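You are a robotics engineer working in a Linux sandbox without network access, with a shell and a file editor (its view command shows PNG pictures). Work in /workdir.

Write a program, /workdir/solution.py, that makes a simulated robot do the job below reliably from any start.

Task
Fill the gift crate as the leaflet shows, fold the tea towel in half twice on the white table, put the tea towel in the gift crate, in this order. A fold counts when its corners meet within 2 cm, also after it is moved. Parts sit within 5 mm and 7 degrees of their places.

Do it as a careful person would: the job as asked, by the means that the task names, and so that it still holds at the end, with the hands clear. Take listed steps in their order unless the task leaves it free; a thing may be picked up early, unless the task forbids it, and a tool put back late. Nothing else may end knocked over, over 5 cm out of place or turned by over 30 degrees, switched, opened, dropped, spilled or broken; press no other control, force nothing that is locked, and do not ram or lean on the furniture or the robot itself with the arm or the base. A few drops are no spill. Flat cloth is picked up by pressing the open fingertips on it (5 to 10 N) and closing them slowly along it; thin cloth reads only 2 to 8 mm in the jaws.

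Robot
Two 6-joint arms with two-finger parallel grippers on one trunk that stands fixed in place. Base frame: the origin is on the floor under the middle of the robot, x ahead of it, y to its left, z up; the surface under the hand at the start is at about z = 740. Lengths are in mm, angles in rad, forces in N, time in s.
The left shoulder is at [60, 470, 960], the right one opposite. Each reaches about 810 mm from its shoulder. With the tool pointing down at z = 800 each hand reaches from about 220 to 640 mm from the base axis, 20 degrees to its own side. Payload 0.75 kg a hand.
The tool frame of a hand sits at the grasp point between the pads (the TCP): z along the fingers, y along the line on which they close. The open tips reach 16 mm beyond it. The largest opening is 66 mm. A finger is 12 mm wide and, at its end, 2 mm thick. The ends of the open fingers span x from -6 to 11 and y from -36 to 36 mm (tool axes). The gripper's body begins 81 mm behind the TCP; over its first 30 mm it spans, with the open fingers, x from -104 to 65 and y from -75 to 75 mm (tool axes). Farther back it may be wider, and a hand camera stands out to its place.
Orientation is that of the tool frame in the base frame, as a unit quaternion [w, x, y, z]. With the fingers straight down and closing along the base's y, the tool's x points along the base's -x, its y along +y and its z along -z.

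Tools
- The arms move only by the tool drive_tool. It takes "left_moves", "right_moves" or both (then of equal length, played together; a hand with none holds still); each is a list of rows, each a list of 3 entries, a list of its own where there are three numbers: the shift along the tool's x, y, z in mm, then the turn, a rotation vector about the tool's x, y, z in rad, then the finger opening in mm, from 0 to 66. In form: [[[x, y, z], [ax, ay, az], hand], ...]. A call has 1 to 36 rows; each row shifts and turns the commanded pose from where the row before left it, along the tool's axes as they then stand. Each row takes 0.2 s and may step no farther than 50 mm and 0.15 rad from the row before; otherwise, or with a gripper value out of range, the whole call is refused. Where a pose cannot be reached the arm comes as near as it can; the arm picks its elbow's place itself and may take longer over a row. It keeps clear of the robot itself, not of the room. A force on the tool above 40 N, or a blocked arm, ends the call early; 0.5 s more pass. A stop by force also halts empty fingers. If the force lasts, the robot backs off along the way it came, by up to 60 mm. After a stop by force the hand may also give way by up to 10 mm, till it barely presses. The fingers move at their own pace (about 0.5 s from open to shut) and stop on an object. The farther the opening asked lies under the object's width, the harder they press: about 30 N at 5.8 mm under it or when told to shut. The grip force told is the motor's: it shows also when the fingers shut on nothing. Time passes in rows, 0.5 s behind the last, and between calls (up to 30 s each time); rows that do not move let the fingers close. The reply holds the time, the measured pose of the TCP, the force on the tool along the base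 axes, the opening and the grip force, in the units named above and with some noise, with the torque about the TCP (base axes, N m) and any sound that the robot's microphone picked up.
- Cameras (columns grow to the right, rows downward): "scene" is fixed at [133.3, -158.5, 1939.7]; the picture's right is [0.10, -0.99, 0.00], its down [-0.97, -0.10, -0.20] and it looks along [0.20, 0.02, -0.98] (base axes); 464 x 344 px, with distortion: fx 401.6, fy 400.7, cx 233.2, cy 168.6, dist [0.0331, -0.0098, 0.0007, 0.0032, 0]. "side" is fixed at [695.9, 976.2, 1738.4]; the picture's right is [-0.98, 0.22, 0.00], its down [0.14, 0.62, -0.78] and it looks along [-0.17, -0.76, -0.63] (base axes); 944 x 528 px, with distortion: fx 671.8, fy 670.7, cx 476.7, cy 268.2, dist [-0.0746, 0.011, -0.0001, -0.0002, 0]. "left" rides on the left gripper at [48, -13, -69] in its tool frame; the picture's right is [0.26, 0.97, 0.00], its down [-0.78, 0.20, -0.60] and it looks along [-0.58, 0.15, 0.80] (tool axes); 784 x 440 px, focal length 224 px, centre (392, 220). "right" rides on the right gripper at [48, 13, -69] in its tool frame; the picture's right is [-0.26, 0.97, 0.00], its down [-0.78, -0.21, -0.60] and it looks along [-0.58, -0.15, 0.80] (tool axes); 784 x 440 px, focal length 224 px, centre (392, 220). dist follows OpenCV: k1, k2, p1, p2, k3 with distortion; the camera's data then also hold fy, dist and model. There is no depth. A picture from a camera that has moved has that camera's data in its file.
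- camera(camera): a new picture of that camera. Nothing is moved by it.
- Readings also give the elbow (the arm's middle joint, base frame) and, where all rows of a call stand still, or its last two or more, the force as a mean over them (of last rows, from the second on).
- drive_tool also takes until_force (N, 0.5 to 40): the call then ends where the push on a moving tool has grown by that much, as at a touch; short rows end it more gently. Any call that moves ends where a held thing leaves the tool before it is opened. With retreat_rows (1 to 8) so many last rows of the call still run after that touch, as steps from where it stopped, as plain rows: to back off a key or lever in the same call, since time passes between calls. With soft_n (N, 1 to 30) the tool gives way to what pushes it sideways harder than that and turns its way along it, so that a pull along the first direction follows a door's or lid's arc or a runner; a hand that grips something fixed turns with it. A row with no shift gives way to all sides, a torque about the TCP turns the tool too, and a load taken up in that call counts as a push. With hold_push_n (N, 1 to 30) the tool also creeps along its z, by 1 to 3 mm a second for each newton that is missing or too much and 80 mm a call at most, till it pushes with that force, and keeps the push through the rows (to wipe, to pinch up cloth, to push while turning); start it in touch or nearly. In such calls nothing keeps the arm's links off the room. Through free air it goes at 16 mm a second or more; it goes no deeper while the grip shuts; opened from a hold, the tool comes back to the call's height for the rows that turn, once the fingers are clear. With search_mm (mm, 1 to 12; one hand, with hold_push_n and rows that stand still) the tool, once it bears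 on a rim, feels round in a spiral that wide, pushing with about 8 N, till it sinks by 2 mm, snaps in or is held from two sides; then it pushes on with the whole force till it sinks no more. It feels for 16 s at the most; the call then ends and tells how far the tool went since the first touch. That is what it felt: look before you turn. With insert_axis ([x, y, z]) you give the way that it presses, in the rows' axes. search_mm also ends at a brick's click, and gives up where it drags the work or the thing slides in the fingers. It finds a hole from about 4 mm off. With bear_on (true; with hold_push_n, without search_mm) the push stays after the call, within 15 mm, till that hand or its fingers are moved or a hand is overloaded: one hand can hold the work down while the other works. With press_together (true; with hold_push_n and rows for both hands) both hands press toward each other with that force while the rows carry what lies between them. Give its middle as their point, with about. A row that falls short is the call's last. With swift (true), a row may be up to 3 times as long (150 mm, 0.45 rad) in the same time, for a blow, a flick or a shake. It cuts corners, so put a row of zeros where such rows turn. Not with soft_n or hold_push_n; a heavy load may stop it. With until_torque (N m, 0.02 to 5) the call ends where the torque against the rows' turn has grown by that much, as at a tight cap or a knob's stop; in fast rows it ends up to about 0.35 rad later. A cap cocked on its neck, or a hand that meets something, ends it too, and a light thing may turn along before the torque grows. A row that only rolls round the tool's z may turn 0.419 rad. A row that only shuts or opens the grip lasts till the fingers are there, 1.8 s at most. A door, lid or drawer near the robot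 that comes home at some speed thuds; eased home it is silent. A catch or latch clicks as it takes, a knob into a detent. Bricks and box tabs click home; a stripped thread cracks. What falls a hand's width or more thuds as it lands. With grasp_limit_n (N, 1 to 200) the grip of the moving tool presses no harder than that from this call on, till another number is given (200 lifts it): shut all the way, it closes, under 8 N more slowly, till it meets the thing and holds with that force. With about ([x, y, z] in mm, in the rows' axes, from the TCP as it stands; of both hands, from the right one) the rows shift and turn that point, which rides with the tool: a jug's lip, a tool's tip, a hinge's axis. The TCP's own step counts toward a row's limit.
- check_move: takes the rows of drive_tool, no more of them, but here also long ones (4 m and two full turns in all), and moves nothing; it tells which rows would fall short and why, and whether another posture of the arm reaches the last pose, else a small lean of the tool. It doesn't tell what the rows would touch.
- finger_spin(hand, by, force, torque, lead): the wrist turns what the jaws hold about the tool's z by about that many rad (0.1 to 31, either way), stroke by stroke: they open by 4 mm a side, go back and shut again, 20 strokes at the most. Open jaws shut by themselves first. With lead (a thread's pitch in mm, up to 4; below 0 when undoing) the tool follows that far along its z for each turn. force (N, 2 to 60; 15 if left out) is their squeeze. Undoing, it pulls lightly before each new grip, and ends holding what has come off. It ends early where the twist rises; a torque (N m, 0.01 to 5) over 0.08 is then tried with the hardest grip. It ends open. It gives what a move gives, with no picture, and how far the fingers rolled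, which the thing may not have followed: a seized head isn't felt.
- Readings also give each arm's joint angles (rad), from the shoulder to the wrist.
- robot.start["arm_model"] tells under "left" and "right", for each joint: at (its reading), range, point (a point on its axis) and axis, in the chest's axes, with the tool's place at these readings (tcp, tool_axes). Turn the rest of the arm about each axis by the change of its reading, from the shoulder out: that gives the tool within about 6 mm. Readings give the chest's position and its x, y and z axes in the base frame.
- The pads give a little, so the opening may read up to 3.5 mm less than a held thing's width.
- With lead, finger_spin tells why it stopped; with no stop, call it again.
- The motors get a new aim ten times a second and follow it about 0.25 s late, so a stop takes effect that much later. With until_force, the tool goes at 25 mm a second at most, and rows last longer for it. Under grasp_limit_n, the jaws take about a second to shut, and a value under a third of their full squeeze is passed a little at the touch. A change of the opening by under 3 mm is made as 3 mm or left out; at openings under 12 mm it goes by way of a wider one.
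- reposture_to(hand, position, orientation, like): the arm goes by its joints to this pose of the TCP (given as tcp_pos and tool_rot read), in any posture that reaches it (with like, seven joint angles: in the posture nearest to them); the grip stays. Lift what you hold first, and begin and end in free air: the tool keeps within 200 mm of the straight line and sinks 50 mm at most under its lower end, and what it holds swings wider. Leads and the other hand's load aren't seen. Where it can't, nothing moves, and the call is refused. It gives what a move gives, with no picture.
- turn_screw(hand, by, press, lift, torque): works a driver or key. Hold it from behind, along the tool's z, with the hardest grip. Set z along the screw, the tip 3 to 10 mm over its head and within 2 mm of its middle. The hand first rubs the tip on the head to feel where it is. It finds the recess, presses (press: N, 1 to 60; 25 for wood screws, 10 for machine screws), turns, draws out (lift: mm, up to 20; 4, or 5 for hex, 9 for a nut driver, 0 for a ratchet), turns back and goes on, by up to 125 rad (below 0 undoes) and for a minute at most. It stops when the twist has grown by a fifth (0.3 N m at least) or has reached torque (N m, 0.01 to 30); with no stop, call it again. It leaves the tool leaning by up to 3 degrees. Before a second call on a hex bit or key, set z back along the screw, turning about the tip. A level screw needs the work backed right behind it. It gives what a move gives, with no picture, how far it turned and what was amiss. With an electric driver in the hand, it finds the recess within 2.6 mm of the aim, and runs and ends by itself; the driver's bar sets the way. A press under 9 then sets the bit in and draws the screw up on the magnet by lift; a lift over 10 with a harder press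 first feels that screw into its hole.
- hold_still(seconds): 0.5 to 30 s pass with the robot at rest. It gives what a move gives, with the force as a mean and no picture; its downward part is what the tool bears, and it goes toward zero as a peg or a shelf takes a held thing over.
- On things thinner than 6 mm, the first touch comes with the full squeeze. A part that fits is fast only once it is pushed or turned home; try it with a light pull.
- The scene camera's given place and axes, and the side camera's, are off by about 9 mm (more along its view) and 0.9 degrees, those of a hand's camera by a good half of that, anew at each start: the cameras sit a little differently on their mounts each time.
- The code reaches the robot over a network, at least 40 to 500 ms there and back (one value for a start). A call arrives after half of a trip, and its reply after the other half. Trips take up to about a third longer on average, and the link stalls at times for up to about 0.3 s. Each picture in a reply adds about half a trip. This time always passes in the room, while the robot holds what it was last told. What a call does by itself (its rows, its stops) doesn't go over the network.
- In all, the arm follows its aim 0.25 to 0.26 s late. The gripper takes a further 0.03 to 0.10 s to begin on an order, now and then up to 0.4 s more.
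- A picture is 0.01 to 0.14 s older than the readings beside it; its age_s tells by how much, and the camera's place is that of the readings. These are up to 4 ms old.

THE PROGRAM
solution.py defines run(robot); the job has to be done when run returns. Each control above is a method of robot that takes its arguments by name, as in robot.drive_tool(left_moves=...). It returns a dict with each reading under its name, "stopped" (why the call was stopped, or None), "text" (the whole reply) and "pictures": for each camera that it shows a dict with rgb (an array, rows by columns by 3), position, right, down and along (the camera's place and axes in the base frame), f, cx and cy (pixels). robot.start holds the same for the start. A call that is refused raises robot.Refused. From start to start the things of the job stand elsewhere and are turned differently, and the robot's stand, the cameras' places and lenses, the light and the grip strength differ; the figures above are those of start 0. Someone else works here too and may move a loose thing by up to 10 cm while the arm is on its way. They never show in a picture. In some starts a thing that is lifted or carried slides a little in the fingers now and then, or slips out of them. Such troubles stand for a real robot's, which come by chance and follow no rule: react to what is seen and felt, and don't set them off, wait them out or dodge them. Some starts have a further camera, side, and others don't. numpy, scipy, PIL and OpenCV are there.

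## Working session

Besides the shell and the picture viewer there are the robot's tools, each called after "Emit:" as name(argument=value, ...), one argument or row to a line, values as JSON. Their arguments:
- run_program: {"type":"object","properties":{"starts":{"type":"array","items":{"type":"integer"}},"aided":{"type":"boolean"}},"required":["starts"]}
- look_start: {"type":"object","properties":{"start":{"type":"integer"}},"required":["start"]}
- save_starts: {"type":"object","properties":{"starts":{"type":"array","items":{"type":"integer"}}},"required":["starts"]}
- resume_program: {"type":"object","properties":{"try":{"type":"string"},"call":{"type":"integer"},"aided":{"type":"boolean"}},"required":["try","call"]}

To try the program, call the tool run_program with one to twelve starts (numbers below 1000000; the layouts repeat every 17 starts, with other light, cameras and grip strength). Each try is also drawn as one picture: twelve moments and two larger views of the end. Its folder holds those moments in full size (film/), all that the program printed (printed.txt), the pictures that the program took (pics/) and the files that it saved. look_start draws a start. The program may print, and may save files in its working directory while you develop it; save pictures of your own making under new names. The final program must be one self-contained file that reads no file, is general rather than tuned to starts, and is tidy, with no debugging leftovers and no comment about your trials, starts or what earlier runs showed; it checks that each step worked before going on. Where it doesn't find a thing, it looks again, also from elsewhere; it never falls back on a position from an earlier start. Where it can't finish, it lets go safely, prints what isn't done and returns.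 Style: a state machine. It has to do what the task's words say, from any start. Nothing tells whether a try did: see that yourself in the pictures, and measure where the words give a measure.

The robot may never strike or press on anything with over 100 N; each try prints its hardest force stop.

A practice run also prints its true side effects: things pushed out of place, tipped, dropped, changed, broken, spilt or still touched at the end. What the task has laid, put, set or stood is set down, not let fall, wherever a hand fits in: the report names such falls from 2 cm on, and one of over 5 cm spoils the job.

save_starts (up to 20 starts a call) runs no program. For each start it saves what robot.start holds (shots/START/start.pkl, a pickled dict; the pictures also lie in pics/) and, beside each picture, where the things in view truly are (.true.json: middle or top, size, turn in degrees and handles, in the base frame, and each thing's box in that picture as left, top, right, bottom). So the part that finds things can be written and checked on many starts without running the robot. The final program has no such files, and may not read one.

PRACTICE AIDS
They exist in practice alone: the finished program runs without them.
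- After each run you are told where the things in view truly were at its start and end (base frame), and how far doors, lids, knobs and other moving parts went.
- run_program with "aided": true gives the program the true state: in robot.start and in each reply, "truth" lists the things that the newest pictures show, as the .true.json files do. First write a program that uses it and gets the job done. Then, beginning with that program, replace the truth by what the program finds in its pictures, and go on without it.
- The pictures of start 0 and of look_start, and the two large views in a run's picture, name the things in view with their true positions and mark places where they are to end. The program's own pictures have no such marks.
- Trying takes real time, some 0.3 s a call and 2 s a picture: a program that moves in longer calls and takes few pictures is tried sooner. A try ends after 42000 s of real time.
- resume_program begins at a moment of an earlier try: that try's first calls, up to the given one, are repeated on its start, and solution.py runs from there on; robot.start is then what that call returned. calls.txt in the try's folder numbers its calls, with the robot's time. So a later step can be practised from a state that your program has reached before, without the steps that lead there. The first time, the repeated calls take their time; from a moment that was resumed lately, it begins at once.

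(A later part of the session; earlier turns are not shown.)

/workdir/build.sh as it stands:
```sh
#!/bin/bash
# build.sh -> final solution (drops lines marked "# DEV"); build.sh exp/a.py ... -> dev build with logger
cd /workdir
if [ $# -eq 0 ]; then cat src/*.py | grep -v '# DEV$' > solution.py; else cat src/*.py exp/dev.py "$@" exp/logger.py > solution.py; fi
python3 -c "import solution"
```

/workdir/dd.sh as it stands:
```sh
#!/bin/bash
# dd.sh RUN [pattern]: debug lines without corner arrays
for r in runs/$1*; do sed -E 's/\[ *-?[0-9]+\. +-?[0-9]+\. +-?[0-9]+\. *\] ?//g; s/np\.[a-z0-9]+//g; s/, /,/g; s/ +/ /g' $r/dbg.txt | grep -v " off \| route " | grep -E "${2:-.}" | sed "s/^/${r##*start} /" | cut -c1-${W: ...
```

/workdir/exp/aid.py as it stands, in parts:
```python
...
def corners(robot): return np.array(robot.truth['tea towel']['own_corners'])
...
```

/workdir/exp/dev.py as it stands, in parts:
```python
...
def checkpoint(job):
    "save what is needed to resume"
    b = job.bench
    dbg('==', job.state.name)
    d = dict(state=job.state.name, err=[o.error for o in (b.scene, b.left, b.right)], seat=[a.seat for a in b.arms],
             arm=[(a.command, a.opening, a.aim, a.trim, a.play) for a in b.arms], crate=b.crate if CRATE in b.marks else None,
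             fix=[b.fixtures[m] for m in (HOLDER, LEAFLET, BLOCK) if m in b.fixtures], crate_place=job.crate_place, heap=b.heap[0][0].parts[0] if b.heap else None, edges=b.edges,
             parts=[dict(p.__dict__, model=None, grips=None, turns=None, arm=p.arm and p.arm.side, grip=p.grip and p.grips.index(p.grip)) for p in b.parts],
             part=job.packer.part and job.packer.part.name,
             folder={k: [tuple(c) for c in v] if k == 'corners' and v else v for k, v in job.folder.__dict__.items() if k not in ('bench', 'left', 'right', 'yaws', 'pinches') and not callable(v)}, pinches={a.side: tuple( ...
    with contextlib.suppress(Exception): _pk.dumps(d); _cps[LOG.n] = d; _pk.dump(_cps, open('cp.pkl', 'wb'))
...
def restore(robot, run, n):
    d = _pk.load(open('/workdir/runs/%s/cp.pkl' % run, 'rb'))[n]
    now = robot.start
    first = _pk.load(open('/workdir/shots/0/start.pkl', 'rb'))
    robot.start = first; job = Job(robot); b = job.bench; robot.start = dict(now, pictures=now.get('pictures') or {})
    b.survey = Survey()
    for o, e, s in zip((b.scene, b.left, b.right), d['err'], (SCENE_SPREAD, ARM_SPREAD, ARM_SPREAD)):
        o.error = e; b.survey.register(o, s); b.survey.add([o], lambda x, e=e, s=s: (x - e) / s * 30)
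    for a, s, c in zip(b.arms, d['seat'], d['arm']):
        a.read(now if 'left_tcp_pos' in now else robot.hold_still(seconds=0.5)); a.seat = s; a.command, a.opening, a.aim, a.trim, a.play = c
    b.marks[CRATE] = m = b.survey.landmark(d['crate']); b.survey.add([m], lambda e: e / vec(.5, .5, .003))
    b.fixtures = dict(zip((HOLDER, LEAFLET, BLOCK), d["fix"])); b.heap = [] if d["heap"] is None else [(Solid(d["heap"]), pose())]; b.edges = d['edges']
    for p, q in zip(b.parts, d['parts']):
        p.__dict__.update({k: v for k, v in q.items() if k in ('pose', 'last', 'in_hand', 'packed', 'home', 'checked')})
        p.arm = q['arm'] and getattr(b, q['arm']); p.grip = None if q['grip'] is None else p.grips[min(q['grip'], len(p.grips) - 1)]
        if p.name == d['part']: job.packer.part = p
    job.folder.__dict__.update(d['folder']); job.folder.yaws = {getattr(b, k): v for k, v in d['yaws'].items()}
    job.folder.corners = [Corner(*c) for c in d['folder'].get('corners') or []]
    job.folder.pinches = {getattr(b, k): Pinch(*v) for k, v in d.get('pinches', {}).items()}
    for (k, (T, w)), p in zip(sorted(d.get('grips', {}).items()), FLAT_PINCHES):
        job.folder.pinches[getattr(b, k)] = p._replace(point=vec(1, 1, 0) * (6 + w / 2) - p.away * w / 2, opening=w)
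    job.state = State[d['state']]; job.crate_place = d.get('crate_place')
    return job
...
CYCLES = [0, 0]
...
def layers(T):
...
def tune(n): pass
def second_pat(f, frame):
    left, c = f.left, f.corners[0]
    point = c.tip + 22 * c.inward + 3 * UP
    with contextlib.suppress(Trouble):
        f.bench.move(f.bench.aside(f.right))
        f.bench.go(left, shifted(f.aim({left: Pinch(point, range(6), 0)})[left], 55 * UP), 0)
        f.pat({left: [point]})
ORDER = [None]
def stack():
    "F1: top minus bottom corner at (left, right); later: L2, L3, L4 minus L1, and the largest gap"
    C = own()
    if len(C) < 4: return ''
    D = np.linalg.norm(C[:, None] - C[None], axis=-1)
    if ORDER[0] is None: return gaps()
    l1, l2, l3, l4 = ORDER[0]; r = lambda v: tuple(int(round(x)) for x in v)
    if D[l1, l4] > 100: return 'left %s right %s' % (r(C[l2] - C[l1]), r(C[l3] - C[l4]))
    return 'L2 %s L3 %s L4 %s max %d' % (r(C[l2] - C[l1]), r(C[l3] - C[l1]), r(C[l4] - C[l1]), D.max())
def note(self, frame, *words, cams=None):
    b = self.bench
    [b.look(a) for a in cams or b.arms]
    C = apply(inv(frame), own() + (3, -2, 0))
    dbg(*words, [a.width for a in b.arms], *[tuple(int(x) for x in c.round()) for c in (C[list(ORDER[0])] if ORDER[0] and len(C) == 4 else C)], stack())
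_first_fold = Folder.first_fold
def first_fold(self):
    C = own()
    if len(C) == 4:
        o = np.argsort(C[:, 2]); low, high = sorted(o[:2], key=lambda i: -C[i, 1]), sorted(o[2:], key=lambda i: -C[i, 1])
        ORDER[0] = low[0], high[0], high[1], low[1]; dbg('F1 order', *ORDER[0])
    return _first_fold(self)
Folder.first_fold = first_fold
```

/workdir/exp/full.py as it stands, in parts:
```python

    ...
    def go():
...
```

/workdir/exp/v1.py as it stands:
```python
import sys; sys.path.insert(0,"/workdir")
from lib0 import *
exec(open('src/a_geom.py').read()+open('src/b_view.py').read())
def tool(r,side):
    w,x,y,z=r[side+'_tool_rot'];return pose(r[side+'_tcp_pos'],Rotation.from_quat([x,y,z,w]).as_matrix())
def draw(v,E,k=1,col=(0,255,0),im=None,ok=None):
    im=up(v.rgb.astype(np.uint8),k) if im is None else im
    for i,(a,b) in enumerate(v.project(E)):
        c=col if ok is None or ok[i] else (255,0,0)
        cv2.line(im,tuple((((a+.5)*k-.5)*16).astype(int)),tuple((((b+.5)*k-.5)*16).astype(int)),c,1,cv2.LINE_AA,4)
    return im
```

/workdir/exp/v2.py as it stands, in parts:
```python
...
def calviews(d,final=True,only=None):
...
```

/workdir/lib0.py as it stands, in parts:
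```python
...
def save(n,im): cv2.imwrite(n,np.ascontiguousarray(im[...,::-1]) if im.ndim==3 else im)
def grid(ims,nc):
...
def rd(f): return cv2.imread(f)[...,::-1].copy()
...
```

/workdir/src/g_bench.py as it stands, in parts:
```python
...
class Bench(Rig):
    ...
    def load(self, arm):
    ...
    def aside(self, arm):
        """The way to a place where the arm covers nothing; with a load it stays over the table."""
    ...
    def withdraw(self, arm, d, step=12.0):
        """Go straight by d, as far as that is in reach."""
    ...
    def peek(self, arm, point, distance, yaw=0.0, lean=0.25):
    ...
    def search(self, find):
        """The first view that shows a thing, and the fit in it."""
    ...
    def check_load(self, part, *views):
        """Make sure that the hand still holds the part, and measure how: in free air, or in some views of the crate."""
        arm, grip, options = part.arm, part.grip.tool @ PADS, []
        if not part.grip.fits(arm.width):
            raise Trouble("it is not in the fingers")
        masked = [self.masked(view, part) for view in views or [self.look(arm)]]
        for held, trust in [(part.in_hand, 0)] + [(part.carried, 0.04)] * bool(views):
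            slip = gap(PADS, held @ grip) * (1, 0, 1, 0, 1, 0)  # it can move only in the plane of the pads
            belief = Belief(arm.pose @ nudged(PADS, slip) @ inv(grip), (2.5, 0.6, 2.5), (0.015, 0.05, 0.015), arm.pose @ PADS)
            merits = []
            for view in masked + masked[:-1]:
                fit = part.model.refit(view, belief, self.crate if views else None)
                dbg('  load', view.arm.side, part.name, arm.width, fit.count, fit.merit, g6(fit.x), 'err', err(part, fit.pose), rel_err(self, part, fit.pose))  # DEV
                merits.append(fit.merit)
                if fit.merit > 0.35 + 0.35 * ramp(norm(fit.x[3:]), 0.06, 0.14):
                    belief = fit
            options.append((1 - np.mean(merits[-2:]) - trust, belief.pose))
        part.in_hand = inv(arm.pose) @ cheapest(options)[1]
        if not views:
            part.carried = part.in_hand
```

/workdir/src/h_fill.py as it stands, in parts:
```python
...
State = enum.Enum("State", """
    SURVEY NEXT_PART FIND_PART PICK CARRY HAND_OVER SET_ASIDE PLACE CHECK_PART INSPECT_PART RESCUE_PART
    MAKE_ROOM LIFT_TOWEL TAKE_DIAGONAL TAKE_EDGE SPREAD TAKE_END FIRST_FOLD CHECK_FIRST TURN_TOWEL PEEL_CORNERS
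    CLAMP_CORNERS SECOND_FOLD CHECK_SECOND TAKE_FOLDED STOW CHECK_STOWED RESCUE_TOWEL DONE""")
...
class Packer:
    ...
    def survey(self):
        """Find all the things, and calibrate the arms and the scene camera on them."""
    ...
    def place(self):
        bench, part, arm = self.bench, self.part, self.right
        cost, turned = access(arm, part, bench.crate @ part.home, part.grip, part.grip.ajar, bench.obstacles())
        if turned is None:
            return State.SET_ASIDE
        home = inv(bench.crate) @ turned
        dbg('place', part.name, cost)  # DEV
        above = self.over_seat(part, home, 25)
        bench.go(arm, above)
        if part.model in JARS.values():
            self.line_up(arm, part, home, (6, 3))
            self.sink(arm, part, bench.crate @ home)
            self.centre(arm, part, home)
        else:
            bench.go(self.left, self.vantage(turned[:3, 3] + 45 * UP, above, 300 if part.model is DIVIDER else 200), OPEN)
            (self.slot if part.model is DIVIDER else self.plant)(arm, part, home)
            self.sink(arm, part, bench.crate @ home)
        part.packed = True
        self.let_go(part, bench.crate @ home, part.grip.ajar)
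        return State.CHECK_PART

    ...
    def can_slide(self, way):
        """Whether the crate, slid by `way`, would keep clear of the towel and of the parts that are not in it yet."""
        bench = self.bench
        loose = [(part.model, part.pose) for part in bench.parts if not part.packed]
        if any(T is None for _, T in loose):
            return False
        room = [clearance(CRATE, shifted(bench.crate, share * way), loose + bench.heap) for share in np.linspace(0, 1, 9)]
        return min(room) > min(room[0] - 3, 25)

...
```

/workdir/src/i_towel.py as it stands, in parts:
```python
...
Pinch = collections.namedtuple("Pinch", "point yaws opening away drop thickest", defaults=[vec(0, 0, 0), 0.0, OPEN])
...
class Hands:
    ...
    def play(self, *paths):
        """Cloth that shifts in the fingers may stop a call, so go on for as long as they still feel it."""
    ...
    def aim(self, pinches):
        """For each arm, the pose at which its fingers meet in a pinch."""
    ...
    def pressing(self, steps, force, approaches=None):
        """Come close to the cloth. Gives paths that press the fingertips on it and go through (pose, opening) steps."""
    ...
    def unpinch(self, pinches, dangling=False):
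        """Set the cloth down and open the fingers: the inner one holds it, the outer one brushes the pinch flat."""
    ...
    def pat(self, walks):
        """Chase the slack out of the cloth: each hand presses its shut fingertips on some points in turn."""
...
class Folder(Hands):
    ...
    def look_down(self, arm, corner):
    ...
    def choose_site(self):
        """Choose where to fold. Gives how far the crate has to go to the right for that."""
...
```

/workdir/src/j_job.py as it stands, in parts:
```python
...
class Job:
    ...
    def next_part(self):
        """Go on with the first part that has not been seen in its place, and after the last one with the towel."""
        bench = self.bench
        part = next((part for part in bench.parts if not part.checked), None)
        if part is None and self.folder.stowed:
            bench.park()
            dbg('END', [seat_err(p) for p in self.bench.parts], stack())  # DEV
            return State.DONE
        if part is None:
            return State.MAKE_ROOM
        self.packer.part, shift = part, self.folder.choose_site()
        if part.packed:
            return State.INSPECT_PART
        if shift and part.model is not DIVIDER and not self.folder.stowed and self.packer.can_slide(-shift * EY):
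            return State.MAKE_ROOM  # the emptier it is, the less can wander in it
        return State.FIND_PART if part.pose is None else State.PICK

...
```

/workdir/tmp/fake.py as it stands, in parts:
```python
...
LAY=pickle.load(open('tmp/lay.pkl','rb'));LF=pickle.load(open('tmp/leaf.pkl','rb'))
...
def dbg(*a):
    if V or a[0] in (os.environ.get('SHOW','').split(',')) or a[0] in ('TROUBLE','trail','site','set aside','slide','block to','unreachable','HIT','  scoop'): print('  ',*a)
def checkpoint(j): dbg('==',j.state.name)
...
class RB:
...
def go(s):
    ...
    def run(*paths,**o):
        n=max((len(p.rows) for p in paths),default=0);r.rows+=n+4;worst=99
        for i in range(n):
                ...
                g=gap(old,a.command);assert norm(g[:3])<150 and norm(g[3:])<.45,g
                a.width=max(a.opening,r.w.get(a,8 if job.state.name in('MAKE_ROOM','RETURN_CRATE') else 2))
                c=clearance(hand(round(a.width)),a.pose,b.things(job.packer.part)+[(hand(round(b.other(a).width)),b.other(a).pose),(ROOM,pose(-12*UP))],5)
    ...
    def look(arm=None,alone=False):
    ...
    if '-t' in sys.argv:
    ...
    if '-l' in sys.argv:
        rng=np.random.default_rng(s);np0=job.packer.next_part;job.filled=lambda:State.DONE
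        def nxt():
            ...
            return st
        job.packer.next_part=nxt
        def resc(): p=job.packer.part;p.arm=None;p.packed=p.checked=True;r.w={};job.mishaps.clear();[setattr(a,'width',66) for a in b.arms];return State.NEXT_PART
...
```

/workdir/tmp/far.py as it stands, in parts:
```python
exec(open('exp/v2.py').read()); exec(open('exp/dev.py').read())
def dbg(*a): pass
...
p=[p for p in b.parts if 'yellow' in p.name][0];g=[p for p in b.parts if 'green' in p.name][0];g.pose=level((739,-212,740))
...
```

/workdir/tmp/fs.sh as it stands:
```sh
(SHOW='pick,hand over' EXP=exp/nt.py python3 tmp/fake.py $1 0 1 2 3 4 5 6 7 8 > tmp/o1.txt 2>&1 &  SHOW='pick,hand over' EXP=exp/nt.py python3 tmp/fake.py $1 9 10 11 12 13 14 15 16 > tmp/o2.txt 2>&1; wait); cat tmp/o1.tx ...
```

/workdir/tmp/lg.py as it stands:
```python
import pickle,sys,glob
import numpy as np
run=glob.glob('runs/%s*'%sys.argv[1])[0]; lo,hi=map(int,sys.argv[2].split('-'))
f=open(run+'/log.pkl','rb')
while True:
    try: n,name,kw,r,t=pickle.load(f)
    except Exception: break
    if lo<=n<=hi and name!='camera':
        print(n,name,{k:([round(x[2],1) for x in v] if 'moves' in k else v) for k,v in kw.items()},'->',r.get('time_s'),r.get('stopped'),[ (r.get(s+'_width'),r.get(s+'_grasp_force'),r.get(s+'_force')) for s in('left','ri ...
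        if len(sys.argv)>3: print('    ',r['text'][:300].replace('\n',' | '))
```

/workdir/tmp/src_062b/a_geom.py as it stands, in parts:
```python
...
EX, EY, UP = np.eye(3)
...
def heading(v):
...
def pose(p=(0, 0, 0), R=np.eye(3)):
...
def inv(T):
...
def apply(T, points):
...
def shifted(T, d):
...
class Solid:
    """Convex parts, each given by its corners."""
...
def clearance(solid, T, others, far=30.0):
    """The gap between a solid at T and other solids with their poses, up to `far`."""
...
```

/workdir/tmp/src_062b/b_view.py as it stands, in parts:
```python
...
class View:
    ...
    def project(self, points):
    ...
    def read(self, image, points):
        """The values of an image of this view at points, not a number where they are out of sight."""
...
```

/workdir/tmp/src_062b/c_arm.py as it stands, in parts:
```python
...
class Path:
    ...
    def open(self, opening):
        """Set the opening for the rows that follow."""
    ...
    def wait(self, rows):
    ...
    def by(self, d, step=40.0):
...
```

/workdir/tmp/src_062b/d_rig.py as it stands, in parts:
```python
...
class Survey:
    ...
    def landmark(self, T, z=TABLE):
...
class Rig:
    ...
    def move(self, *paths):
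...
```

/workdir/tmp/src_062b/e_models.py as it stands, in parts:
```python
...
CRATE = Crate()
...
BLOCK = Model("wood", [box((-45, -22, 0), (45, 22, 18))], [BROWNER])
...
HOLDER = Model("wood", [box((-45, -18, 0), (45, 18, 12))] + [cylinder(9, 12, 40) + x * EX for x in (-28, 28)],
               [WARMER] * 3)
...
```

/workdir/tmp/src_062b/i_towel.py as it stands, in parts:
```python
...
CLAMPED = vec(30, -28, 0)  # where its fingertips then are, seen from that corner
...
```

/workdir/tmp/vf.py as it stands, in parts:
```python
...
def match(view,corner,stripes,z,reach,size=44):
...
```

```bash
cd /workdir; ./e.sh <<'E'
sub('g_bench', '''        if not views:
            part.carried = part.in_hand
''', '')
sub('h_fill', '''        home = inv(bench.crate) @ turned
''', '''        home, part.carried = inv(bench.crate) @ turned, part.in_hand
''')
sub('j_job', '''        part = next((part for part in bench.parts if not part.checked), None)
''', '''        part = self.packer.part = next((part for part in bench.parts if not part.checked), None)
''')
sub('j_job', '''        self.packer.part, shift = part, self.folder.choose_site()
        if part.packed:
            return State.INSPECT_PART
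''', '''        if part.packed:
            return State.INSPECT_PART
        shift = self.folder.choose_site()
''')
sub('exp/dev.py', ''' crate_place=job.crate_place,''', '')
sub('exp/dev.py', '''; job.crate_place = d.get('crate_place')''', '')
cut('exp/dev.py', '''def second_pat(f, frame):''', '''ORDER = [None]''', '''def second_pat(f, frame):
    left, right, b = f.left, f.right, f.bench
    P = lambda x, y, z=0: apply(frame, (x, y, z))
    yaw = heading(frame[:3, 0]); yaws = [yaw + math.pi / 2, yaw - math.pi / 2]
    def B():
        pts = [P(x, -38, 3) for x in (-30, -18, -8)]
        b.go(left, shifted(f.aim({left: Pinch(pts[1], range(6), 0)})[left], 55 * UP), 0)
        f.pat({left: pts})
    def C():
        T = f.aim({left: Pinch(P(-23, -38, 4), yaws, 30)})[left]
        b.go(left, shifted(T, 55 * UP), 30)
        f.play(*(p.wait(1).by(50 * UP, 12) for p in f.pressing({left: [(T, 30), (T, 30)]}, 4.0)))
    def A():
        pinch = Pinch(P(-42, -32, 3), yaws, 48, frame[:3, 0])
        b.go(left, shifted(f.aim({left: pinch})[left], 55 * UP), 0)
        f.unpinch({left: pinch})
    def views(label):
        with contextlib.suppress(Trouble):
            b.move(b.aside(left))
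            b.peek(right, P(0, 0), 200, 0, 0.7); dbg('OBLIQUE', label, frame[:2, 3], yaw, *layers(frame))
            f.look_down(right, f.corners[0]); dbg('DOWN', label, frame[:2, 3], yaw, *layers(frame))
            b.move(b.aside(right))
    views('before')
    for step in ((B, C, A), (A, C))[CYCLES[0] % 2 == 0]:
        try: step()
        except Trouble as e: dbg('iron trouble', e); b.withdraw(left, 40 * UP)
        b.look(left); dbg('IRON', step.__name__, *layers(frame), stack())
    views('after')
''')
sub('tmp/fake.py', "('MAKE_ROOM','RETURN_CRATE')", "('MAKE_ROOM',)")
sub('tmp/fake.py', "np0=job.packer.next_part;job.filled=lambda:State.DONE", "np0=job.next_part;job.make_room=lambda:State.DONE")
sub('tmp/fake.py', "job.packer.next_part=nxt", "job.next_part=nxt")
sub('tmp/fake.py', "'trail','site',", "'trail','iron trouble',")
E
./build.sh exp/full.py; cat exp/v2.py | head -20; python tmp/far.py; (SHOW=place python tmp/fake.py -2 4 5 7 8 0 > tmp/f1.txt 2>&1 & SHOW=place python tmp/fake.py 11 12 15 16 6 > tmp/f2.txt 2>&1; wait); cat tmp/f1.txt tmp/f2.txt | cut -c1-170
```

```text
import sys, os; sys.path.insert(0,"/workdir")
from lib0 import *
for _f in sorted(glob.glob('src/*.py')): exec(compile(open(_f).read(),_f,'exec'))
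exec('def tool'+open('exp/v1.py').read().split('def tool')[1])
def g6(g): return np.r_[g[:3], g[3:] / DEG].round(1)
def calviews(d,final=True,only=None):
    "dict n -> calibrated View (with .cam .tool .truth .read)"
    C=pickle.load(open(f'runs/{d}/views.pkl','rb'));out={};th={}
    for n,name,kw,r,t in runlog(d):
        if 'left_tcp_pos' in r:last=r
        for t in r.get('truth') or []: th[t['name']+('_top' if 'top' in t else '')]=t
        if n in C and (only is None or n in only):
            (c,p),=r['pictures'].items();p=dict(p,rgb=rd(f'runs/{d}/'+p['rgb']));v=View(p,C[n][0 if final else 1]);v.picture=p
            v.hidden=np.unpackbits(C[n][2])[:v.hidden.size].reshape(v.hidden.shape)*255;v.cam=c;v.arm=None if c=='scene' else c;v.tool=C[n][3];v.truth=dict(th);v.rd=last;v.n=n;out[n]=v
    return out
def tpose(t,z=740): return pose(at_height(t['centre'],z),rot(t['yaw']*DEG*UP))
def bright(im): return np.clip(im*min(2.5,200/np.percentile(im,90)),0,255).astype(np.uint8)
def rect(v,o,u,w,ur,wr,k,g=10,gamma=1):
    a,b=np.meshgrid(np.arange(ur[0],ur[1],1/k),np.arange(wr[1],wr[0],-1/k))
    px=v.project(o+a[...,None]*u+b[...,None]*w).astype(np.float32)
(804, -391) 748 [(np.float64(11.8), '[-3.  0. 55.]/50/w44')]
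(780, -391) 724 [(np.float64(6.7), '[ 4. -0. 38.]/45/w44'), (np.float64(6.9), '[ 5. -0. 39.]/55/w44'), (np.float64(7.1), '[ 4. -0. 46.]/45/w44'), (np.float64(7.2), '[ 5. -0. 47.]/55/w44'), (np.float64(8.1), '[ 2. -0. 50.]/50/w44'), (np.float64(10.1), '[-3.  0. 55.]/50/w44')]
(830, -391) 774 []
(810, -250) 782 []
(790, -150) 797 []
(800, -560) 745 [(np.float64(9.8), '[ 2. -0. 50.]/50/w44'), (np.float64(11.5), '[-3.  0. 55.]/50/w44')]
   place divider 3.2321523607123948
   slide [   0.   -104.78    0.  ] 93.0 None
   HIT MAKE_ROOM -4 red jar
   slide [0. 4. 0.] 93.0 None
   place red jar 4.90292625483838
   place purple jar 6.197902238764379
   place yellow jar 6.138871965878749
   place green jar 4.998139805673369
   place spoon 0.779822107797751
   place dipper 1.0032690991030013
   TROUBLE CHECK_STOWED again [('check_stowed', 960), ('again', 91)]
The crate is filled, and the folded towel lies in it.
4 DONE sim 1030 cpu 32
   place divider 4.795107770387549
   slide [   0.   -192.17    0.  ] -174.0 None
   HIT MAKE_ROOM -4 red jar
   slide [-0.  4.  0.] -174.0 None
   place red jar 3.1987500801928497
   place purple jar 5.569132431326556
   place yellow jar 5.066965774749788
   place green jar 6.335609406518808
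   place spoon 0.7506487241765315
   place dipper 0.726641015747457
   TROUBLE CHECK_STOWED again [('check_stowed', 960), ('again', 91)]
The crate is filled, and the folded towel lies in it.
5 DONE sim 1077 cpu 31
   place divider 1.811687040579707
   place red jar 4.158949311624713
   place purple jar 4.4908142500647985
   place yellow jar 4.511429792845378
   place green jar 5.188967889477288
   slide [   0.   -211.17    0.  ] -6.0 None
   HIT MAKE_ROOM -4 spoon
   slide [0. 4. 0.] -6.0 None
   place spoon 1.0622170912037645
   place dipper 0.8697662205258498
   TROUBLE CHECK_STOWED again [('check_stowed', 960), ('again', 91)]
The crate is filled, and the folded towel lies in it.
7 DONE sim 1096 cpu 32
   place divider 1.3730983346203045
   slide [  0.   -69.75   0.  ] -102.0 None
   HIT MAKE_ROOM -4 red jar
   slide [0. 4. 0.] -102.0 None
   place red jar 3.3151045002164667
   place purple jar 6.57066871442651
   place yellow jar 4.614848660682397
   place green jar 4.595096171429416
   place spoon 0.44514546748817135
   place dipper 0.7654746331958874
   TROUBLE CHECK_STOWED again [('check_stowed', 960), ('again', 91)]
The crate is filled, and the folded towel lies in it.
8 DONE sim 1025 cpu 29
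   place divider 1.7642647638983644
   place red jar 2.54851199273642
   place purple jar 5.154210430777789
   place yellow jar 6.062883984517616
   place green jar 5.070427735298651
   place spoon 0.6749086384591299
   place dipper 0.9054599539538957
   TROUBLE CHECK_STOWED again [('check_stowed', 960), ('again', 91)]
The crate is filled, and the folded towel lies in it.
0 DONE sim 1003 cpu 30
   place divider 3.4738040059807993
   slide [   0.   -175.56    0.  ] 88.0 None
   HIT MAKE_ROOM -4 red jar
   slide [0. 4. 0.] 88.0 None
   place red jar 4.07682829710544
   place purple jar 6.1631497765595435
   place yellow jar 5.03334761115058
   set aside [430.  -8. 740.]
   place green jar 4.9431753481591665
   place spoon 0.8469045212240663
   place dipper 1.0799308845718878
The crate is filled, and the folded towel lies in it.
11 DONE sim 636 cpu 27
   place divider 3.4652750971143558
   slide [   0.   -115.95    0.  ] 86.0 None
   HIT MAKE_ROOM -4 red jar
   slide [-0.  4.  0.] 86.0 None
   place red jar 4.880287121984743
   place purple jar 5.826290861979224
   place yellow jar 5.0262306373367895
   place green jar 5.371014123811619
   place spoon 0.8404286330206391
   place dipper 1.070549779029208
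The crate is filled, and the folded towel lies in it.
12 DONE sim 607 cpu 22
   place divider 1.8306390725999386
   place red jar 2.444769458055498
   slide [   0.   -214.07    0.  ] 10.0 None
   HIT MAKE_ROOM -4 purple jar
   slide [-0.  4.  0.] 10.0 None
   set aside [430.  -8. 740.]
   place purple jar 4.762721209782714
   place yellow jar 5.359396693818892
   place green jar 6.301757137925707
   place spoon 1.0592685529994887
   place dipper 0.9871156063539168
The crate is filled, and the folded towel lies in it.
15 DONE sim 659 cpu 27
   place divider 3.0025566769753573
   slide [   0.  -110.3    0. ] -91.0 None
   HIT MAKE_ROOM -4 red jar
   slide [0. 4. 0.] -91.0 None
   place red jar 3.567257833511666
   place purple jar 4.3131887175584485
   place yellow jar 4.596639550679136
   place green jar 6.21269932438301
   place spoon 0.5086732441093511
   place dipper 0.7615048144366633
The crate is filled, and the folded towel lies in it.
16 DONE sim 602 cpu 24
   place divider 5.858708467100411
   place red jar 3.6411397751217898
   set aside [430.  -8. 740.]
   place purple jar 8.064369796115678
   place yellow jar 8.948682789250217
   place green jar 9.830603627055586
   place spoon 5.2205062080189695
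   place dipper 1.75248840349145
The crate is filled, and the folded towel lies in it.
6 DONE sim 625 cpu 16
```

```bash
cd /workdir; cat > tmp/sl.py <<'E'
exec(open('tmp/fake.py').read().split('def go(s)')[0])
for s in (4,5,7,8,11,12,15,16):
    r=RB();r.start,th=load(0);job=Job(r);b=job.bench;l=LAY[s];th=load(s)[1]
    b.marks[CRATE]=b.survey.landmark(l['C']);b.fixtures={HOLDER:l['H'],BLOCK:l['B']}
    t=th['white table_top']['top'];b.edges=(t[0]-310,t[1]+445);c=np.array(th['tea towel']['corners']);c[:,2]=740;b.heap=[(Solid(np.vstack([c,(c+c.mean(0))/2+55*UP])),pose())]
    sh=job.folder.choose_site();out=[]
    for name,o in [(p.name,(p.model,l[p.name])) for p in b.parts if 'jar' in p.name]+[('heap',b.heap[0])]:
        room=[clearance(CRATE,shifted(b.crate,-k*sh*EY),[o],60) for k in np.linspace(0,1,9)]
        out.append('%s %d>%d(%d)'%(name[:3],room[0],min(room),room[-1]))
    print(s,round(sh),*out,sep=' | ')
E
python tmp/sl.py
```

```text
4 | 105 | red 60>60(60) | pur 60>60(60) | yel 60>60(60) | gre 59>59(60) | hea 60>60(60)
5 | 192 | red 60>60(60) | pur 60>60(60) | yel 60>28(40) | gre 44>44(60) | hea 60>60(60)
7 | 211 | red 60>60(60) | pur 60>-4(60) | yel 60>60(60) | gre 42>20(20) | hea 25>25(60)
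8 | 70 | red 60>60(60) | pur 60>60(60) | yel 60>59(59) | gre 60>60(60) | hea 60>60(60)
11 | 176 | red 43>37(37) | pur 60>60(60) | yel 39>33(33) | gre 60>60(60) | hea 60>60(60)
12 | 116 | red 60>60(60) | pur 60>60(60) | yel 39>31(31) | gre 60>60(60) | hea 60>60(60)
15 | 214 | red 60>-4(60) | pur 60>60(60) | yel 44>44(60) | gre 60>60(60) | hea 60>60(60)
16 | 110 | red 60>60(60) | pur 34>34(60) | yel 60>60(60) | gre 60>60(60) | hea 60>60(60)
```

```bash
cd /workdir; sed -i 's/return min(room) > min(room\[0\] - 3, 25)/return min(room) > min(room[0] - 3, 15)/' src/h_fill.py; W=220 ./dd.sh 061 '(CLAMPED|clamp [0-9]|LEFT OFF)' | sed -e 's/\[\([0-9]*\) [0-9]*s\]/\1/' -e 's/CLAMPED \(\[[^]]*\]\) ([^)]*) ([^)]*)/CL \1/' -e 's/ left (.*//' -e 's/LEFT OFF.*L2/OFF L2/' | cut -c1-150
```

```text
377 541 CL [2.0,17.7] (4,2,30) (-1,4,22)
377 543 clamp 483 33.0 -30.18 true ((22.0),(-31.0),(2.0)) ((27.0),(-27.0),(10.0))
377 571 OFF L2 (4,-4,4) L3 (-7,8,10) L4 (0,5,18) max 18
378 569 CL [2.1,18.3] (10,7,31) (6,4,27)
378 571 clamp 222 27.0 -34.0 true ((19.0),(-32.0),(3.0)) ((16.0),(-37.0),(2.0))
378 604 OFF L2 (2,2,2) L3 (-5,17,0) L4 (1,10,5) max 17
378 840 CL [2.7,17.4] (16,-9,28) (11,-36,5)
378 870 CL [2.7,17.7] (0,-12,23) (0,-32,1)
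378 872 clamp 236 29.0 -21.0 true ((28.0),(12.0),(6.0)) ((28.0),(-18.0),(-1.0))
378 904 OFF L2 (4,-1,1) L3 (-8,8,4) L4 (6,-24,17) max 37
379 530 CL [3.1,18.2] (11,-15,15) (22,-47,3)
379 561 CL [9.7,18.5] (0,5,21) (27,-50,1)
379 563 clamp 168 25.33 -28.0 true ((-2.0),(28.0),(-6.0)) ((24.0),(-27.0),(10.0))
379 596 OFF L2 (-1,8,2) L3 (-14,41,0) L4 (-24,34,22) max 47
379 856 CL [2.3,18.2] (8,8,33) (5,7,26)
379 858 clamp 195 25.0 -30.06 true ((20.0),(-33.0),(5.0)) ((18.0),(-38.0),(-0.0))
379 891 OFF L2 (0,0,4) L3 (-12,19,0) L4 (-6,13,9) max 22
380 539 CL [2.2,18.1] (6,0,25) (5,-10,7)
380 541 clamp 346 31.0 -29.55 true ((21.0),(-9.0),(12.0)) ((20.0),(-29.0),(3.0))
380 575 OFF L2 (0,7,2) L3 (-9,13,7) L4 (0,-5,20) max 23
382 545 CL [2.1,18.2] (64,-6,30) (2,-2,19)
382 547 clamp 332 29.0 -25.0 true ((-38.0),(-25.0),(-3.0)) ((25.0),(-23.0),(9.0))
382 580 OFF L2 (2,-3,1) L3 (-46,-5,2) L4 (8,-5,21) max 57
382 971 CL [2.2,18.6] (11,-4,29) (7,2,21)
382 973 clamp 357 28.0 -26.0 true ((21.0),(-25.0),(9.0)) ((17.0),(-26.0),(-2.0))
382 1008 OFF L2 (-1,-1,2) L3 (-16,5,3) L4 (-4,2,6) max 17
383 1121 CL [1.7,17.9] (75,-21,7) (11,5,30)
383 1123 clamp 46 19.0 -6.0 true ((16.0),(-34.0),(3.0)) ((-48.0),(0.0),(8.0))
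383 1150 CL [1.7,18.4] (77,-24,10) (12,5,30)
383 1152 clamp 38 19.0 -5.63 true ((16.0),(-34.0),(3.0)) ((-50.0),(4.0),(4.0))
383 1180 CL [2.3,18.1] (6,-14,35) (10,2,9)
383 1182 clamp 285 28.0 -23.0 true ((19.0),(-18.0),(19.0)) ((22.0),(-22.0),(-12.0))
383 1211 OFF L2 (-1,0,2) L3 (-9,2,3) L4 (1,-6,17) max 18
385 1312 CL [3.1,17.6] (4,-8,26) (-3,-14,11)
385 1314 clamp 224 30.0 -13.0 true ((28.0),(-7.0),(6.0)) ((21.0),(-22.0),(-2.0))
385 1342 OFF L2 (0,4,2) L3 (-8,6,3) L4 (6,-8,10) max 21
385 1547 CL [2.2,18.2] (14,6,33) (10,5,26)
385 1549 clamp 43 25.0 -7.0 true ((16.0),(-33.0),(4.0)) ((11.0),(-38.0),(-1.0))
385 1577 CL [2.5,18.2] (26,-2,31) (13,5,13)
385 1579 clamp 108 20.0 -28.0 true ((12.0),(-24.0),(18.0)) ((-1.0),(-29.0),(-1.0))
385 1607 OFF L2 (2,-2,0) L3 (-22,6,3) L4 (-7,-1,22) max 25
386 874 CL [2.3,17.9] (6,2,32) (1,-3,23)
386 876 clamp 175 25.0 -24.26 true ((25.0),(-23.0),(6.0)) ((19.0),(-32.0),(2.0))
386 909 OFF L2 (3,6,2) L3 (-2,4,6) L4 (9,-3,15) max 17
387 559 CL [2.1,17.9] (-4,11,28) (-6,1,22)
387 561 clamp 535 33.0 -39.0 true ((32.0),(-27.0),(8.0)) ((30.0),(-37.0),(8.0))
387 589 OFF L2 (-3,11,0) L3 (5,29,1) L4 (9,17,8) max 29
389 1152 CL [2.5,18.1] (36,11,44) (27,5,35)
389 1154 clamp 25 14.76 -6.76 true ((-1.0),(-37.0),(0.0)) ((-9.0),(-47.0),(-3.0))
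389 1181 CL [2.3,18.4] (-3,-6,10) (13,-13,1)
389 1183 clamp 370 35.31 -19.0 true ((15.0),(-1.0),(16.0)) ((31.0),(-12.0),(12.0))
389 1211 OFF L2 (3,7,0) L3 (14,0,6) L4 (5,-16,23) max 32
389 1453 CL [2.4,17.8] (10,-8,28) (16,-14,6)
389 1455 clamp 138 25.0 -11.63 true ((19.0),(-4.0),(8.0)) ((18.0),(-22.0),(-1.0))
389 1483 OFF L2 (5,-4,2) L3 (-7,2,6) L4 (5,-14,10) max 20
390 607 CL [2.3,17.5] (26,18,36) (7,4,27)
390 636 CL [2.2,18.5] (8,-4,21) (-2,-23,12)
390 638 clamp 36 16.0 -8.65 true ((19.0),(-22.0),(5.0)) ((29.0),(-2.0),(2.0))
390 666 CL [2.3,18.4] (5,-9,30) (-2,-12,12)
390 668 clamp 243 26.58 -24.0 true ((24.0),(-23.0),(-4.0)) ((30.0),(-9.0),(8.0))
390 696 OFF L2 (2,-20,4) L3 (-3,-2,12) L4 (6,-17,23) max 29
390 1058 CL [3.3,17.8] (9,-11,16) (10,-31,3)
390 1088 CL [3.9,17.8] (9,-29,7) (6,-24,2)
390 1090 clamp 61 23.0 -9.0 true ((21.0),(6.0),(10.0)) ((19.0),(7.0),(3.0))
390 1122 OFF L2 (4,-3,3) L3 (-8,-5,22) L4 (-6,-5,28) max 29
```

```bash
cd /workdir; W=260 ./dd.sh 061 '(FLAT|LIFTED|DROPPED|CLAMPED|  lifted|pressed)' | python3 -c "
import sys,re
cur=None
for l in sys.stdin:
    m=re.match(r'(\d+) \[(\d+) \d+s\] (FLAT|LIFTED|DROPPED|CLAMPED) (.*)',l)
    if not m: continue
    c=re.findall(r'\([^)]*\)',m[4]);w=re.search(r'\[([^]]*)\]',m[4])[1].split(',')
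    if m[3]=='FLAT': print('\n%s %4s'%(m[1],m[2]),end='')
    print(' |',m[3][0],(w[1] if m[3]=='LIFTED' else w[0] if m[3]=='CLAMPED' else ''),c[2].ljust(12),c[3].ljust(12),end='')
"
```

```text
377  521 | F  (6,-5,14)    (-1,-3,1)    | L 2.7 (74,-9,88)   (48,-19,66)  | D  (13,6,30)    (20,7,1)     | C 2.0 (4,2,30)     (-1,4,22)   
378  552 | F  (10,-1,3)    (2,-4,1)     | L 4.2 (48,-21,84)  (49,-23,77)  | D  (21,11,12)   (26,9,5)     | C 2.1 (10,7,31)    (6,4,27)    
378  821 | F  (9,1,7)      (3,-5,1)     | L 2.4 (30,-43,74)  (47,-66,53)  | D  (16,-31,6)   (27,-53,1)   | C 2.7 (16,-9,28)   (11,-36,5)  
378  850 | F  (6,-5,6)     (0,-16,1)    | L 2.7 (30,-39,81)  (41,-65,62)  | D  (10,-20,1)   (20,-49,1)   | C 2.7 (0,-12,23)   (0,-32,1)   
379  511 | F  (12,3,3)     (3,-5,1)     | L 5.0 (32,-38,56)  (30,-54,58)  | D  (15,-20,20)  (30,-53,1)   | C 3.1 (11,-15,15)  (22,-47,3)  
379  540 | F  (0,-1,1)     (13,-50,2)   | L 3.4 (26,-50,65)  (39,-62,50)  | D  (4,-19,33)   (41,-52,1)   | C 9.7 (0,5,21)     (27,-50,1)  
379  837 | F  (8,-1,11)    (4,-1,2)     | L 3.1 (70,-26,88)  (68,-15,71)  | D  (20,15,12)   (21,15,8)    | C 2.3 (8,8,33)     (5,7,26)    
380  519 | F  (12,-1,2)    (5,-8,1)     | L 3.1 (57,-16,72)  (71,-16,65)  | D  (26,2,9)     (23,-12,1)   | C 2.2 (6,0,25)     (5,-10,7)   
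382  522 | F  (3,0,3)      (0,-1,2)     | L 3.2 (105,-50,115) (41,-56,51)  | D  (41,-14,55)  (8,-3,1)     | C 2.1 (64,-6,30)   (2,-2,19)   
382  952 | F  (8,1,5)      (3,-1,2)     | L 3.5 (60,-18,79)  (61,-22,67)  | D  (14,-13,35)  (20,-4,14)   | C 2.2 (11,-4,29)   (7,2,21)    
383 1101 | F  (11,-2,14)   (3,0,6)      | L 2.9 (83,-49,109) (57,-18,100) | D  (75,-20,12)  (20,9,6)     | C 1.7 (75,-21,7)   (11,5,30)   
383 1131 | F  (59,-11,24)  (0,0,5)      | L 4.4 (52,-24,94)  (41,-17,79)  | D  (84,-29,6)   (22,11,7)    | C 1.7 (77,-24,10)  (12,5,30)   
383 1160 | F  (7,-9,22)    (-1,0,6)     | L 3.0 (52,-32,102) (45,-25,86)  | D  (10,-7,38)   (4,-1,1)     | C 2.3 (6,-14,35)   (10,2,9)    
385 1293 | F  (11,2,4)     (3,-3,1)     | L 3.6 (31,-47,68)  (33,-57,65)  | D  (9,-14,9)    (8,-22,1)    | C 3.1 (4,-8,26)    (-3,-14,11) 
385 1528 | F  (9,0,6)      (1,-2,2)     | L 4.2 (58,-15,76)  (63,-7,58)   | D  (19,8,23)    (44,2,20)    | C 2.2 (14,6,33)    (10,5,26)   
385 1557 | F  (6,-3,6)     (4,-6,1)     | L 4.2 (56,-12,80)  (65,-11,63)  | D  (17,-4,28)   (21,6,1)     | C 2.5 (26,-2,31)   (13,5,13)   
386  855 | F  (12,3,2)     (1,-4,1)     | L 3.8 (57,-9,75)   (64,-7,64)   | D  (18,11,13)   (29,6,1)     | C 2.3 (6,2,32)     (1,-3,23)   
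387  539 | F  (0,-2,2)     (-2,-11,1)   | L 2.9 (40,-29,94)  (51,-21,84)  | D  (13,10,1)    (13,5,1)     | C 2.1 (-4,11,28)   (-6,1,22)   
389 1133 | F  (10,3,3)     (6,-4,1)     | L 3.1 (65,-13,84)  (77,-17,73)  | D  (109,-35,22) (68,-22,52)  | C 2.5 (36,11,44)   (27,5,35)   
389 1162 | F  (0,-8,13)    (-2,-18,6)   | L 5.4 (70,-13,69)  (80,-19,63)  | D  (14,-5,4)    (25,-14,1)   | C 2.3 (-3,-6,10)   (13,-13,1)  
389 1434 | F  (-1,-3,6)    (-6,-5,1)    | L 3.8 (51,-29,87)  (50,-36,72)  | D  (18,-14,7)   (15,-21,2)   | C 2.4 (10,-8,28)   (16,-14,6)  
390  587 | F  (11,4,9)     (-4,-7,2)    | L 2.5 (109,-13,102) (48,-23,73)  | D  (30,8,48)    (17,8,2)     | C 2.3 (26,18,36)   (7,4,27)    
390  617 | F  (3,-3,3)     (-11,-19,1)  | L 2.5 (61,-12,58)  (50,-28,63)  | D  (28,-2,5)    (9,-18,6)    | C 2.2 (8,-4,21)    (-2,-23,12) 
390  646 | F  (3,-3,1)     (-4,-20,2)   | L 3.4 (66,-18,81)  (55,-47,65)  | D  (22,-9,2)    (11,-12,1)   | C 2.3 (5,-9,30)    (-2,-12,12) 
390 1038 | F  (11,0,5)     (1,-8,1)     | L 2.8 (35,-32,82)  (34,-53,63)  | D  (13,-33,19)  (16,-36,1)   | C 3.3 (9,-11,16)   (10,-31,3)  
```

```bash
cd /workdir; cat tmp/pick.py | head -20; cat tmp/crop.py | head -30; python tmp/lg.py 061_start385 1293-1315 | cut -c1-150
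```

```text
"pick.py RUNPREFIX ncols scale n n n ... -> tmp/a.png"
import cv2,numpy as np,glob,sys
run=glob.glob('runs/%s*'%sys.argv[1])[0];nc=int(sys.argv[2]);k=float(sys.argv[3]);a=[]
for n in sys.argv[4:]:
    if '_' in n: run=glob.glob('runs/%s*'%n)[0];continue
    lo,hi=(list(map(int,n.split('-')))*2)[:2] if '-' not in n else map(int,n.split('-'))
    for i in range(lo,hi+1):
        for fn in glob.glob(run+'/im/%03d_*.png'%i):
            x=cv2.imread(fn);s=min(784*k/x.shape[1],440*k/x.shape[0]);x=cv2.resize(x,None,fx=s,fy=s,interpolation=cv2.INTER_AREA)
            t=np.zeros((int(440*k)+1,int(784*k)+1,3),np.uint8);t[:x.shape[0],:x.shape[1]]=x
            cv2.putText(t,run.split('start')[-1]+':'+fn.split('/')[-1][:-4],(3,14),0,.5,(0,255,255),1);a.append(t)
while len(a)%nc:a.append(a[0]*0)
cv2.imwrite('tmp/a.png',np.vstack([np.hstack(a[i:i+nc]) for i in range(0,len(a),nc)]))
"crop.py ncols half zoom RUN n n RUN n ... : crops round the mean of the towel's own corners (or the fingertips with t prefix), turned upright"
exec(open('exp/v2.py').read())
nc,half,k=int(sys.argv[1]),int(sys.argv[2]),float(sys.argv[3]);ims=[];todo=[]
for a in sys.argv[4:]:
    if 'start' in a: todo.append((a,[]))
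    else: todo[-1][1].append(a)
for run,ns in todo:
    V=calviews(run,only=[int(n.split(':')[0]) for n in ns])
    for a in ns:
        n=int(a.split(':')[0]);v=V[n];C=np.array(v.truth['tea towel']['own_corners'])+(3,-2,0)
        c=C[[int(i) for i in a.split(':')[1]]].mean(0) if ':' in a else C.mean(0)
        u=v.project(c[None])[0].astype(int);im=rd(glob.glob('runs/%s/im/%03d_*.png'%(run,n))[0])
        im=np.pad(im,((300,300),(300,300),(0,0)))[u[1]+300-half:u[1]+300+half,u[0]+300-half:u[0]+300+half]
        im=cv2.resize(np.clip(im*min(2,215/np.percentile(im,92)),0,255).astype(np.uint8),None,fx=k,fy=k,interpolation=cv2.INTER_CUBIC)
        for i,p in enumerate((v.project(C)-u+half+.5)*k): cv2.circle(im,tuple(p.astype(int)),2,[(255,255,0),(0,0,255),(0,255,255),(0,255,0)][i],-1)
        im=im[::-1,::-1].copy();cv2.putText(im,run.split('start')[1]+':'+str(n),(3,15),0,.5,(255,255,0),1);ims.append(im)
save('tmp/a.png',grid(ims,nc))
1294 drive_tool {'right_moves': [52.0, 52.0, 52.0, 52.0], 'swift': True} -> 1507.4 None [(65.8, 0.0, [3.4, 3.0, 0.2]), (52.1, 0.0, [-2.2, -5.2, 0.0])]
1295 drive_tool {'right_moves': [52.0, 52.0, 52.0]} -> 1508.5 None [(65.8, 0.0, [2.7, 3.0, 0.3]), (52.1, 0.1, [-0.5, 0.2, 2.2])]
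1296 drive_tool {'right_moves': [52.0]} -> 1509.3 None [(65.8, 0.1, [3.1, 2.7, -0.4]), (52.1, 0.0, [2.5, 6.1, -2.1])]
1297 drive_tool {'right_moves': [52.0, 52.0, 52.0, 52.0, 52.0, 52.0, 52.0, 48.0, 44.0, 40.0, 36.0, 32.0, 28.0, 24.0, 20.0, 16.0, 0.0]} -> 1513.8 None 
1298 drive_tool {'right_moves': [0.0, 0.0, 4.0, 0.0]} -> 1515.7 None [(65.8, 0.0, [1.8, 1.4, -0.1]), (3.6, 33.1, [-2.4, -2.8, 1.1])]
1299 drive_tool {'right_moves': [0.0, 0.0, 0.0, 0.0]} -> 1517.1 None [(65.8, 0.0, [2.1, 1.8, 0.3]), (3.6, 33.4, [-0.3, 1.1, -2.4])]
1301 drive_tool {'right_moves': [0.0, 0.0, 0.0, 0.0, 0.0]} -> 1518.7 None [(65.8, 0.1, [1.7, 0.5, 0.6]), (3.6, 33.1, [3.8, 5.3, -2.4])]
1302 drive_tool {'left_moves': [66.0, 66.0, 66.0, 66.0, 66.0, 66.0, 66.0, 66.0, 66.0, 66.0], 'swift': True} -> 1521.3 None [(65.8, 0.0, [0.6, 0.0, 1.7
1303 drive_tool {'left_moves': [66.0, 66.0, 66.0, 66.0, 66.0, 66.0]} -> 1523.1 None [(65.8, 0.0, [-1.4, 2.9, 3.2]), (3.6, 33.5, [3.2, 3.0, -1.8])]
1304 drive_tool {'left_moves': [66.0]} -> 1523.9 None [(65.8, 0.1, [1.1, -1.3, 1.9]), (3.6, 32.8, [3.7, 3.9, -1.7])]
1307 drive_tool {'left_moves': [66.0, 66.0, 66.0, 66.0, 66.0]} -> 1525.7 None [(65.8, 0.0, [1.5, -0.7, -3.1]), (3.6, 33.0, [3.1, 4.1, -1.6])]
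1308 drive_tool {'right_moves': [0.0, 0.0, 0.0, 0.0, 0.0, 0.0, 0.0]} -> 1527.6 None [(65.8, 0.0, [-0.4, -1.2, -3.6]), (3.6, 32.9, [0.0, 0.2, 1.2])]
1309 drive_tool {'right_moves': [18.0, 18.0, 18.0, 18.0, 18.0, 18.0, 18.0, 18.0, 18.0]} -> 1530.2 None [(65.8, 0.0, [-0.1, 0.1, -3.6]), (17.6, 0.0, [2
1311 drive_tool {'left_moves': [66.0, 66.0, 66.0, 66.0, 66.0, 66.0, 66.0, 66.0, 66.0, 66.0, 66.0, 52.0, 40.0, 30.0, 21.0, 13.0, 0.0, 0.0]} -> 1534.5 N
1313 drive_tool {'right_moves': [66.0, 66.0, 66.0, 66.0], 'swift': True} -> 1536.1 None [(3.1, 4.1, [-0.4, 0.3, -0.1]), (66.1, 0.0, [-2.6, -5.1, -0.5]
1315 drive_tool {'right_moves': [66.0, 66.0, 66.0, 66.0], 'swift': True} -> 1537.6 None [(3.1, 3.4, [-0.7, 0.2, 0.3]), (66.1, 0.1, [3.4, 2.6, -1.3])]
```

```bash
cd /workdir; cat > tmp/cz.py <<'E'
"cz.py ncols half zoom RUN n n ... : crops round the two corners nearest to the left fingertips"
exec(open('exp/v2.py').read())
nc,half,k=int(sys.argv[1]),int(sys.argv[2]),float(sys.argv[3]);ims=[];todo=[]
for a in sys.argv[4:]:
    if 'start' in a: todo.append((a,[]))
    else: todo[-1][1].append(int(a))
for run,ns in todo:
    V=calviews(run,final=False,only=ns)
    for n in ns:
        v=V[n];C=np.array(v.truth['tea towel']['own_corners'])+(3,-2,0)
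        o=np.argsort(C[:,0])[:2];c=C[o].mean(0)*.5+.5*np.r_[C[o,0].min()+25,C[:,1].max()-25,765]
        u=v.project(c[None])[0].astype(int);im=rd(glob.glob('runs/%s/im/%03d_*.png'%(run,n))[0])
        im=np.pad(im,((400,400),(400,400),(0,0)))[u[1]+400-half:u[1]+400+half,u[0]+400-half:u[0]+400+half]
        im=cv2.resize(np.clip(im*min(2,215/np.percentile(im,92)),0,255).astype(np.uint8),None,fx=k,fy=k,interpolation=cv2.INTER_CUBIC)
        for i,p in enumerate((v.project(C)-u+half+.5)*k): cv2.circle(im,tuple(p.astype(int)),3,[(255,255,0),(0,0,255),(0,255,255),(0,255,0)][i],-1)
        cv2.putText(im,run.split('start')[1]+':'+str(n)+v.cam,(3,15),0,.5,(255,255,0),1);ims.append(im)
save('tmp/a.png',grid(ims,nc))
E
ls runs/061_start382/im | awk -F_ '$1>=522 && $1<=548' | tr '\n' ' '; ls runs/061_start386/im | awk -F_ '$1>=855 && $1<=877' | tr '\n' ' '; python tmp/cz.py 5 130 1.4 061_start385 1300 1305 1310 1312 1314
```

```text
522_scene.png 528_right.png 530_right.png 533_right.png 538_left.png 539_scene.png 543_left.png 545_left.png 547_right.png 855_scene.png 862_right.png 867_left.png 868_scene.png 872_left.png 874_left.png 876_right.png 
```

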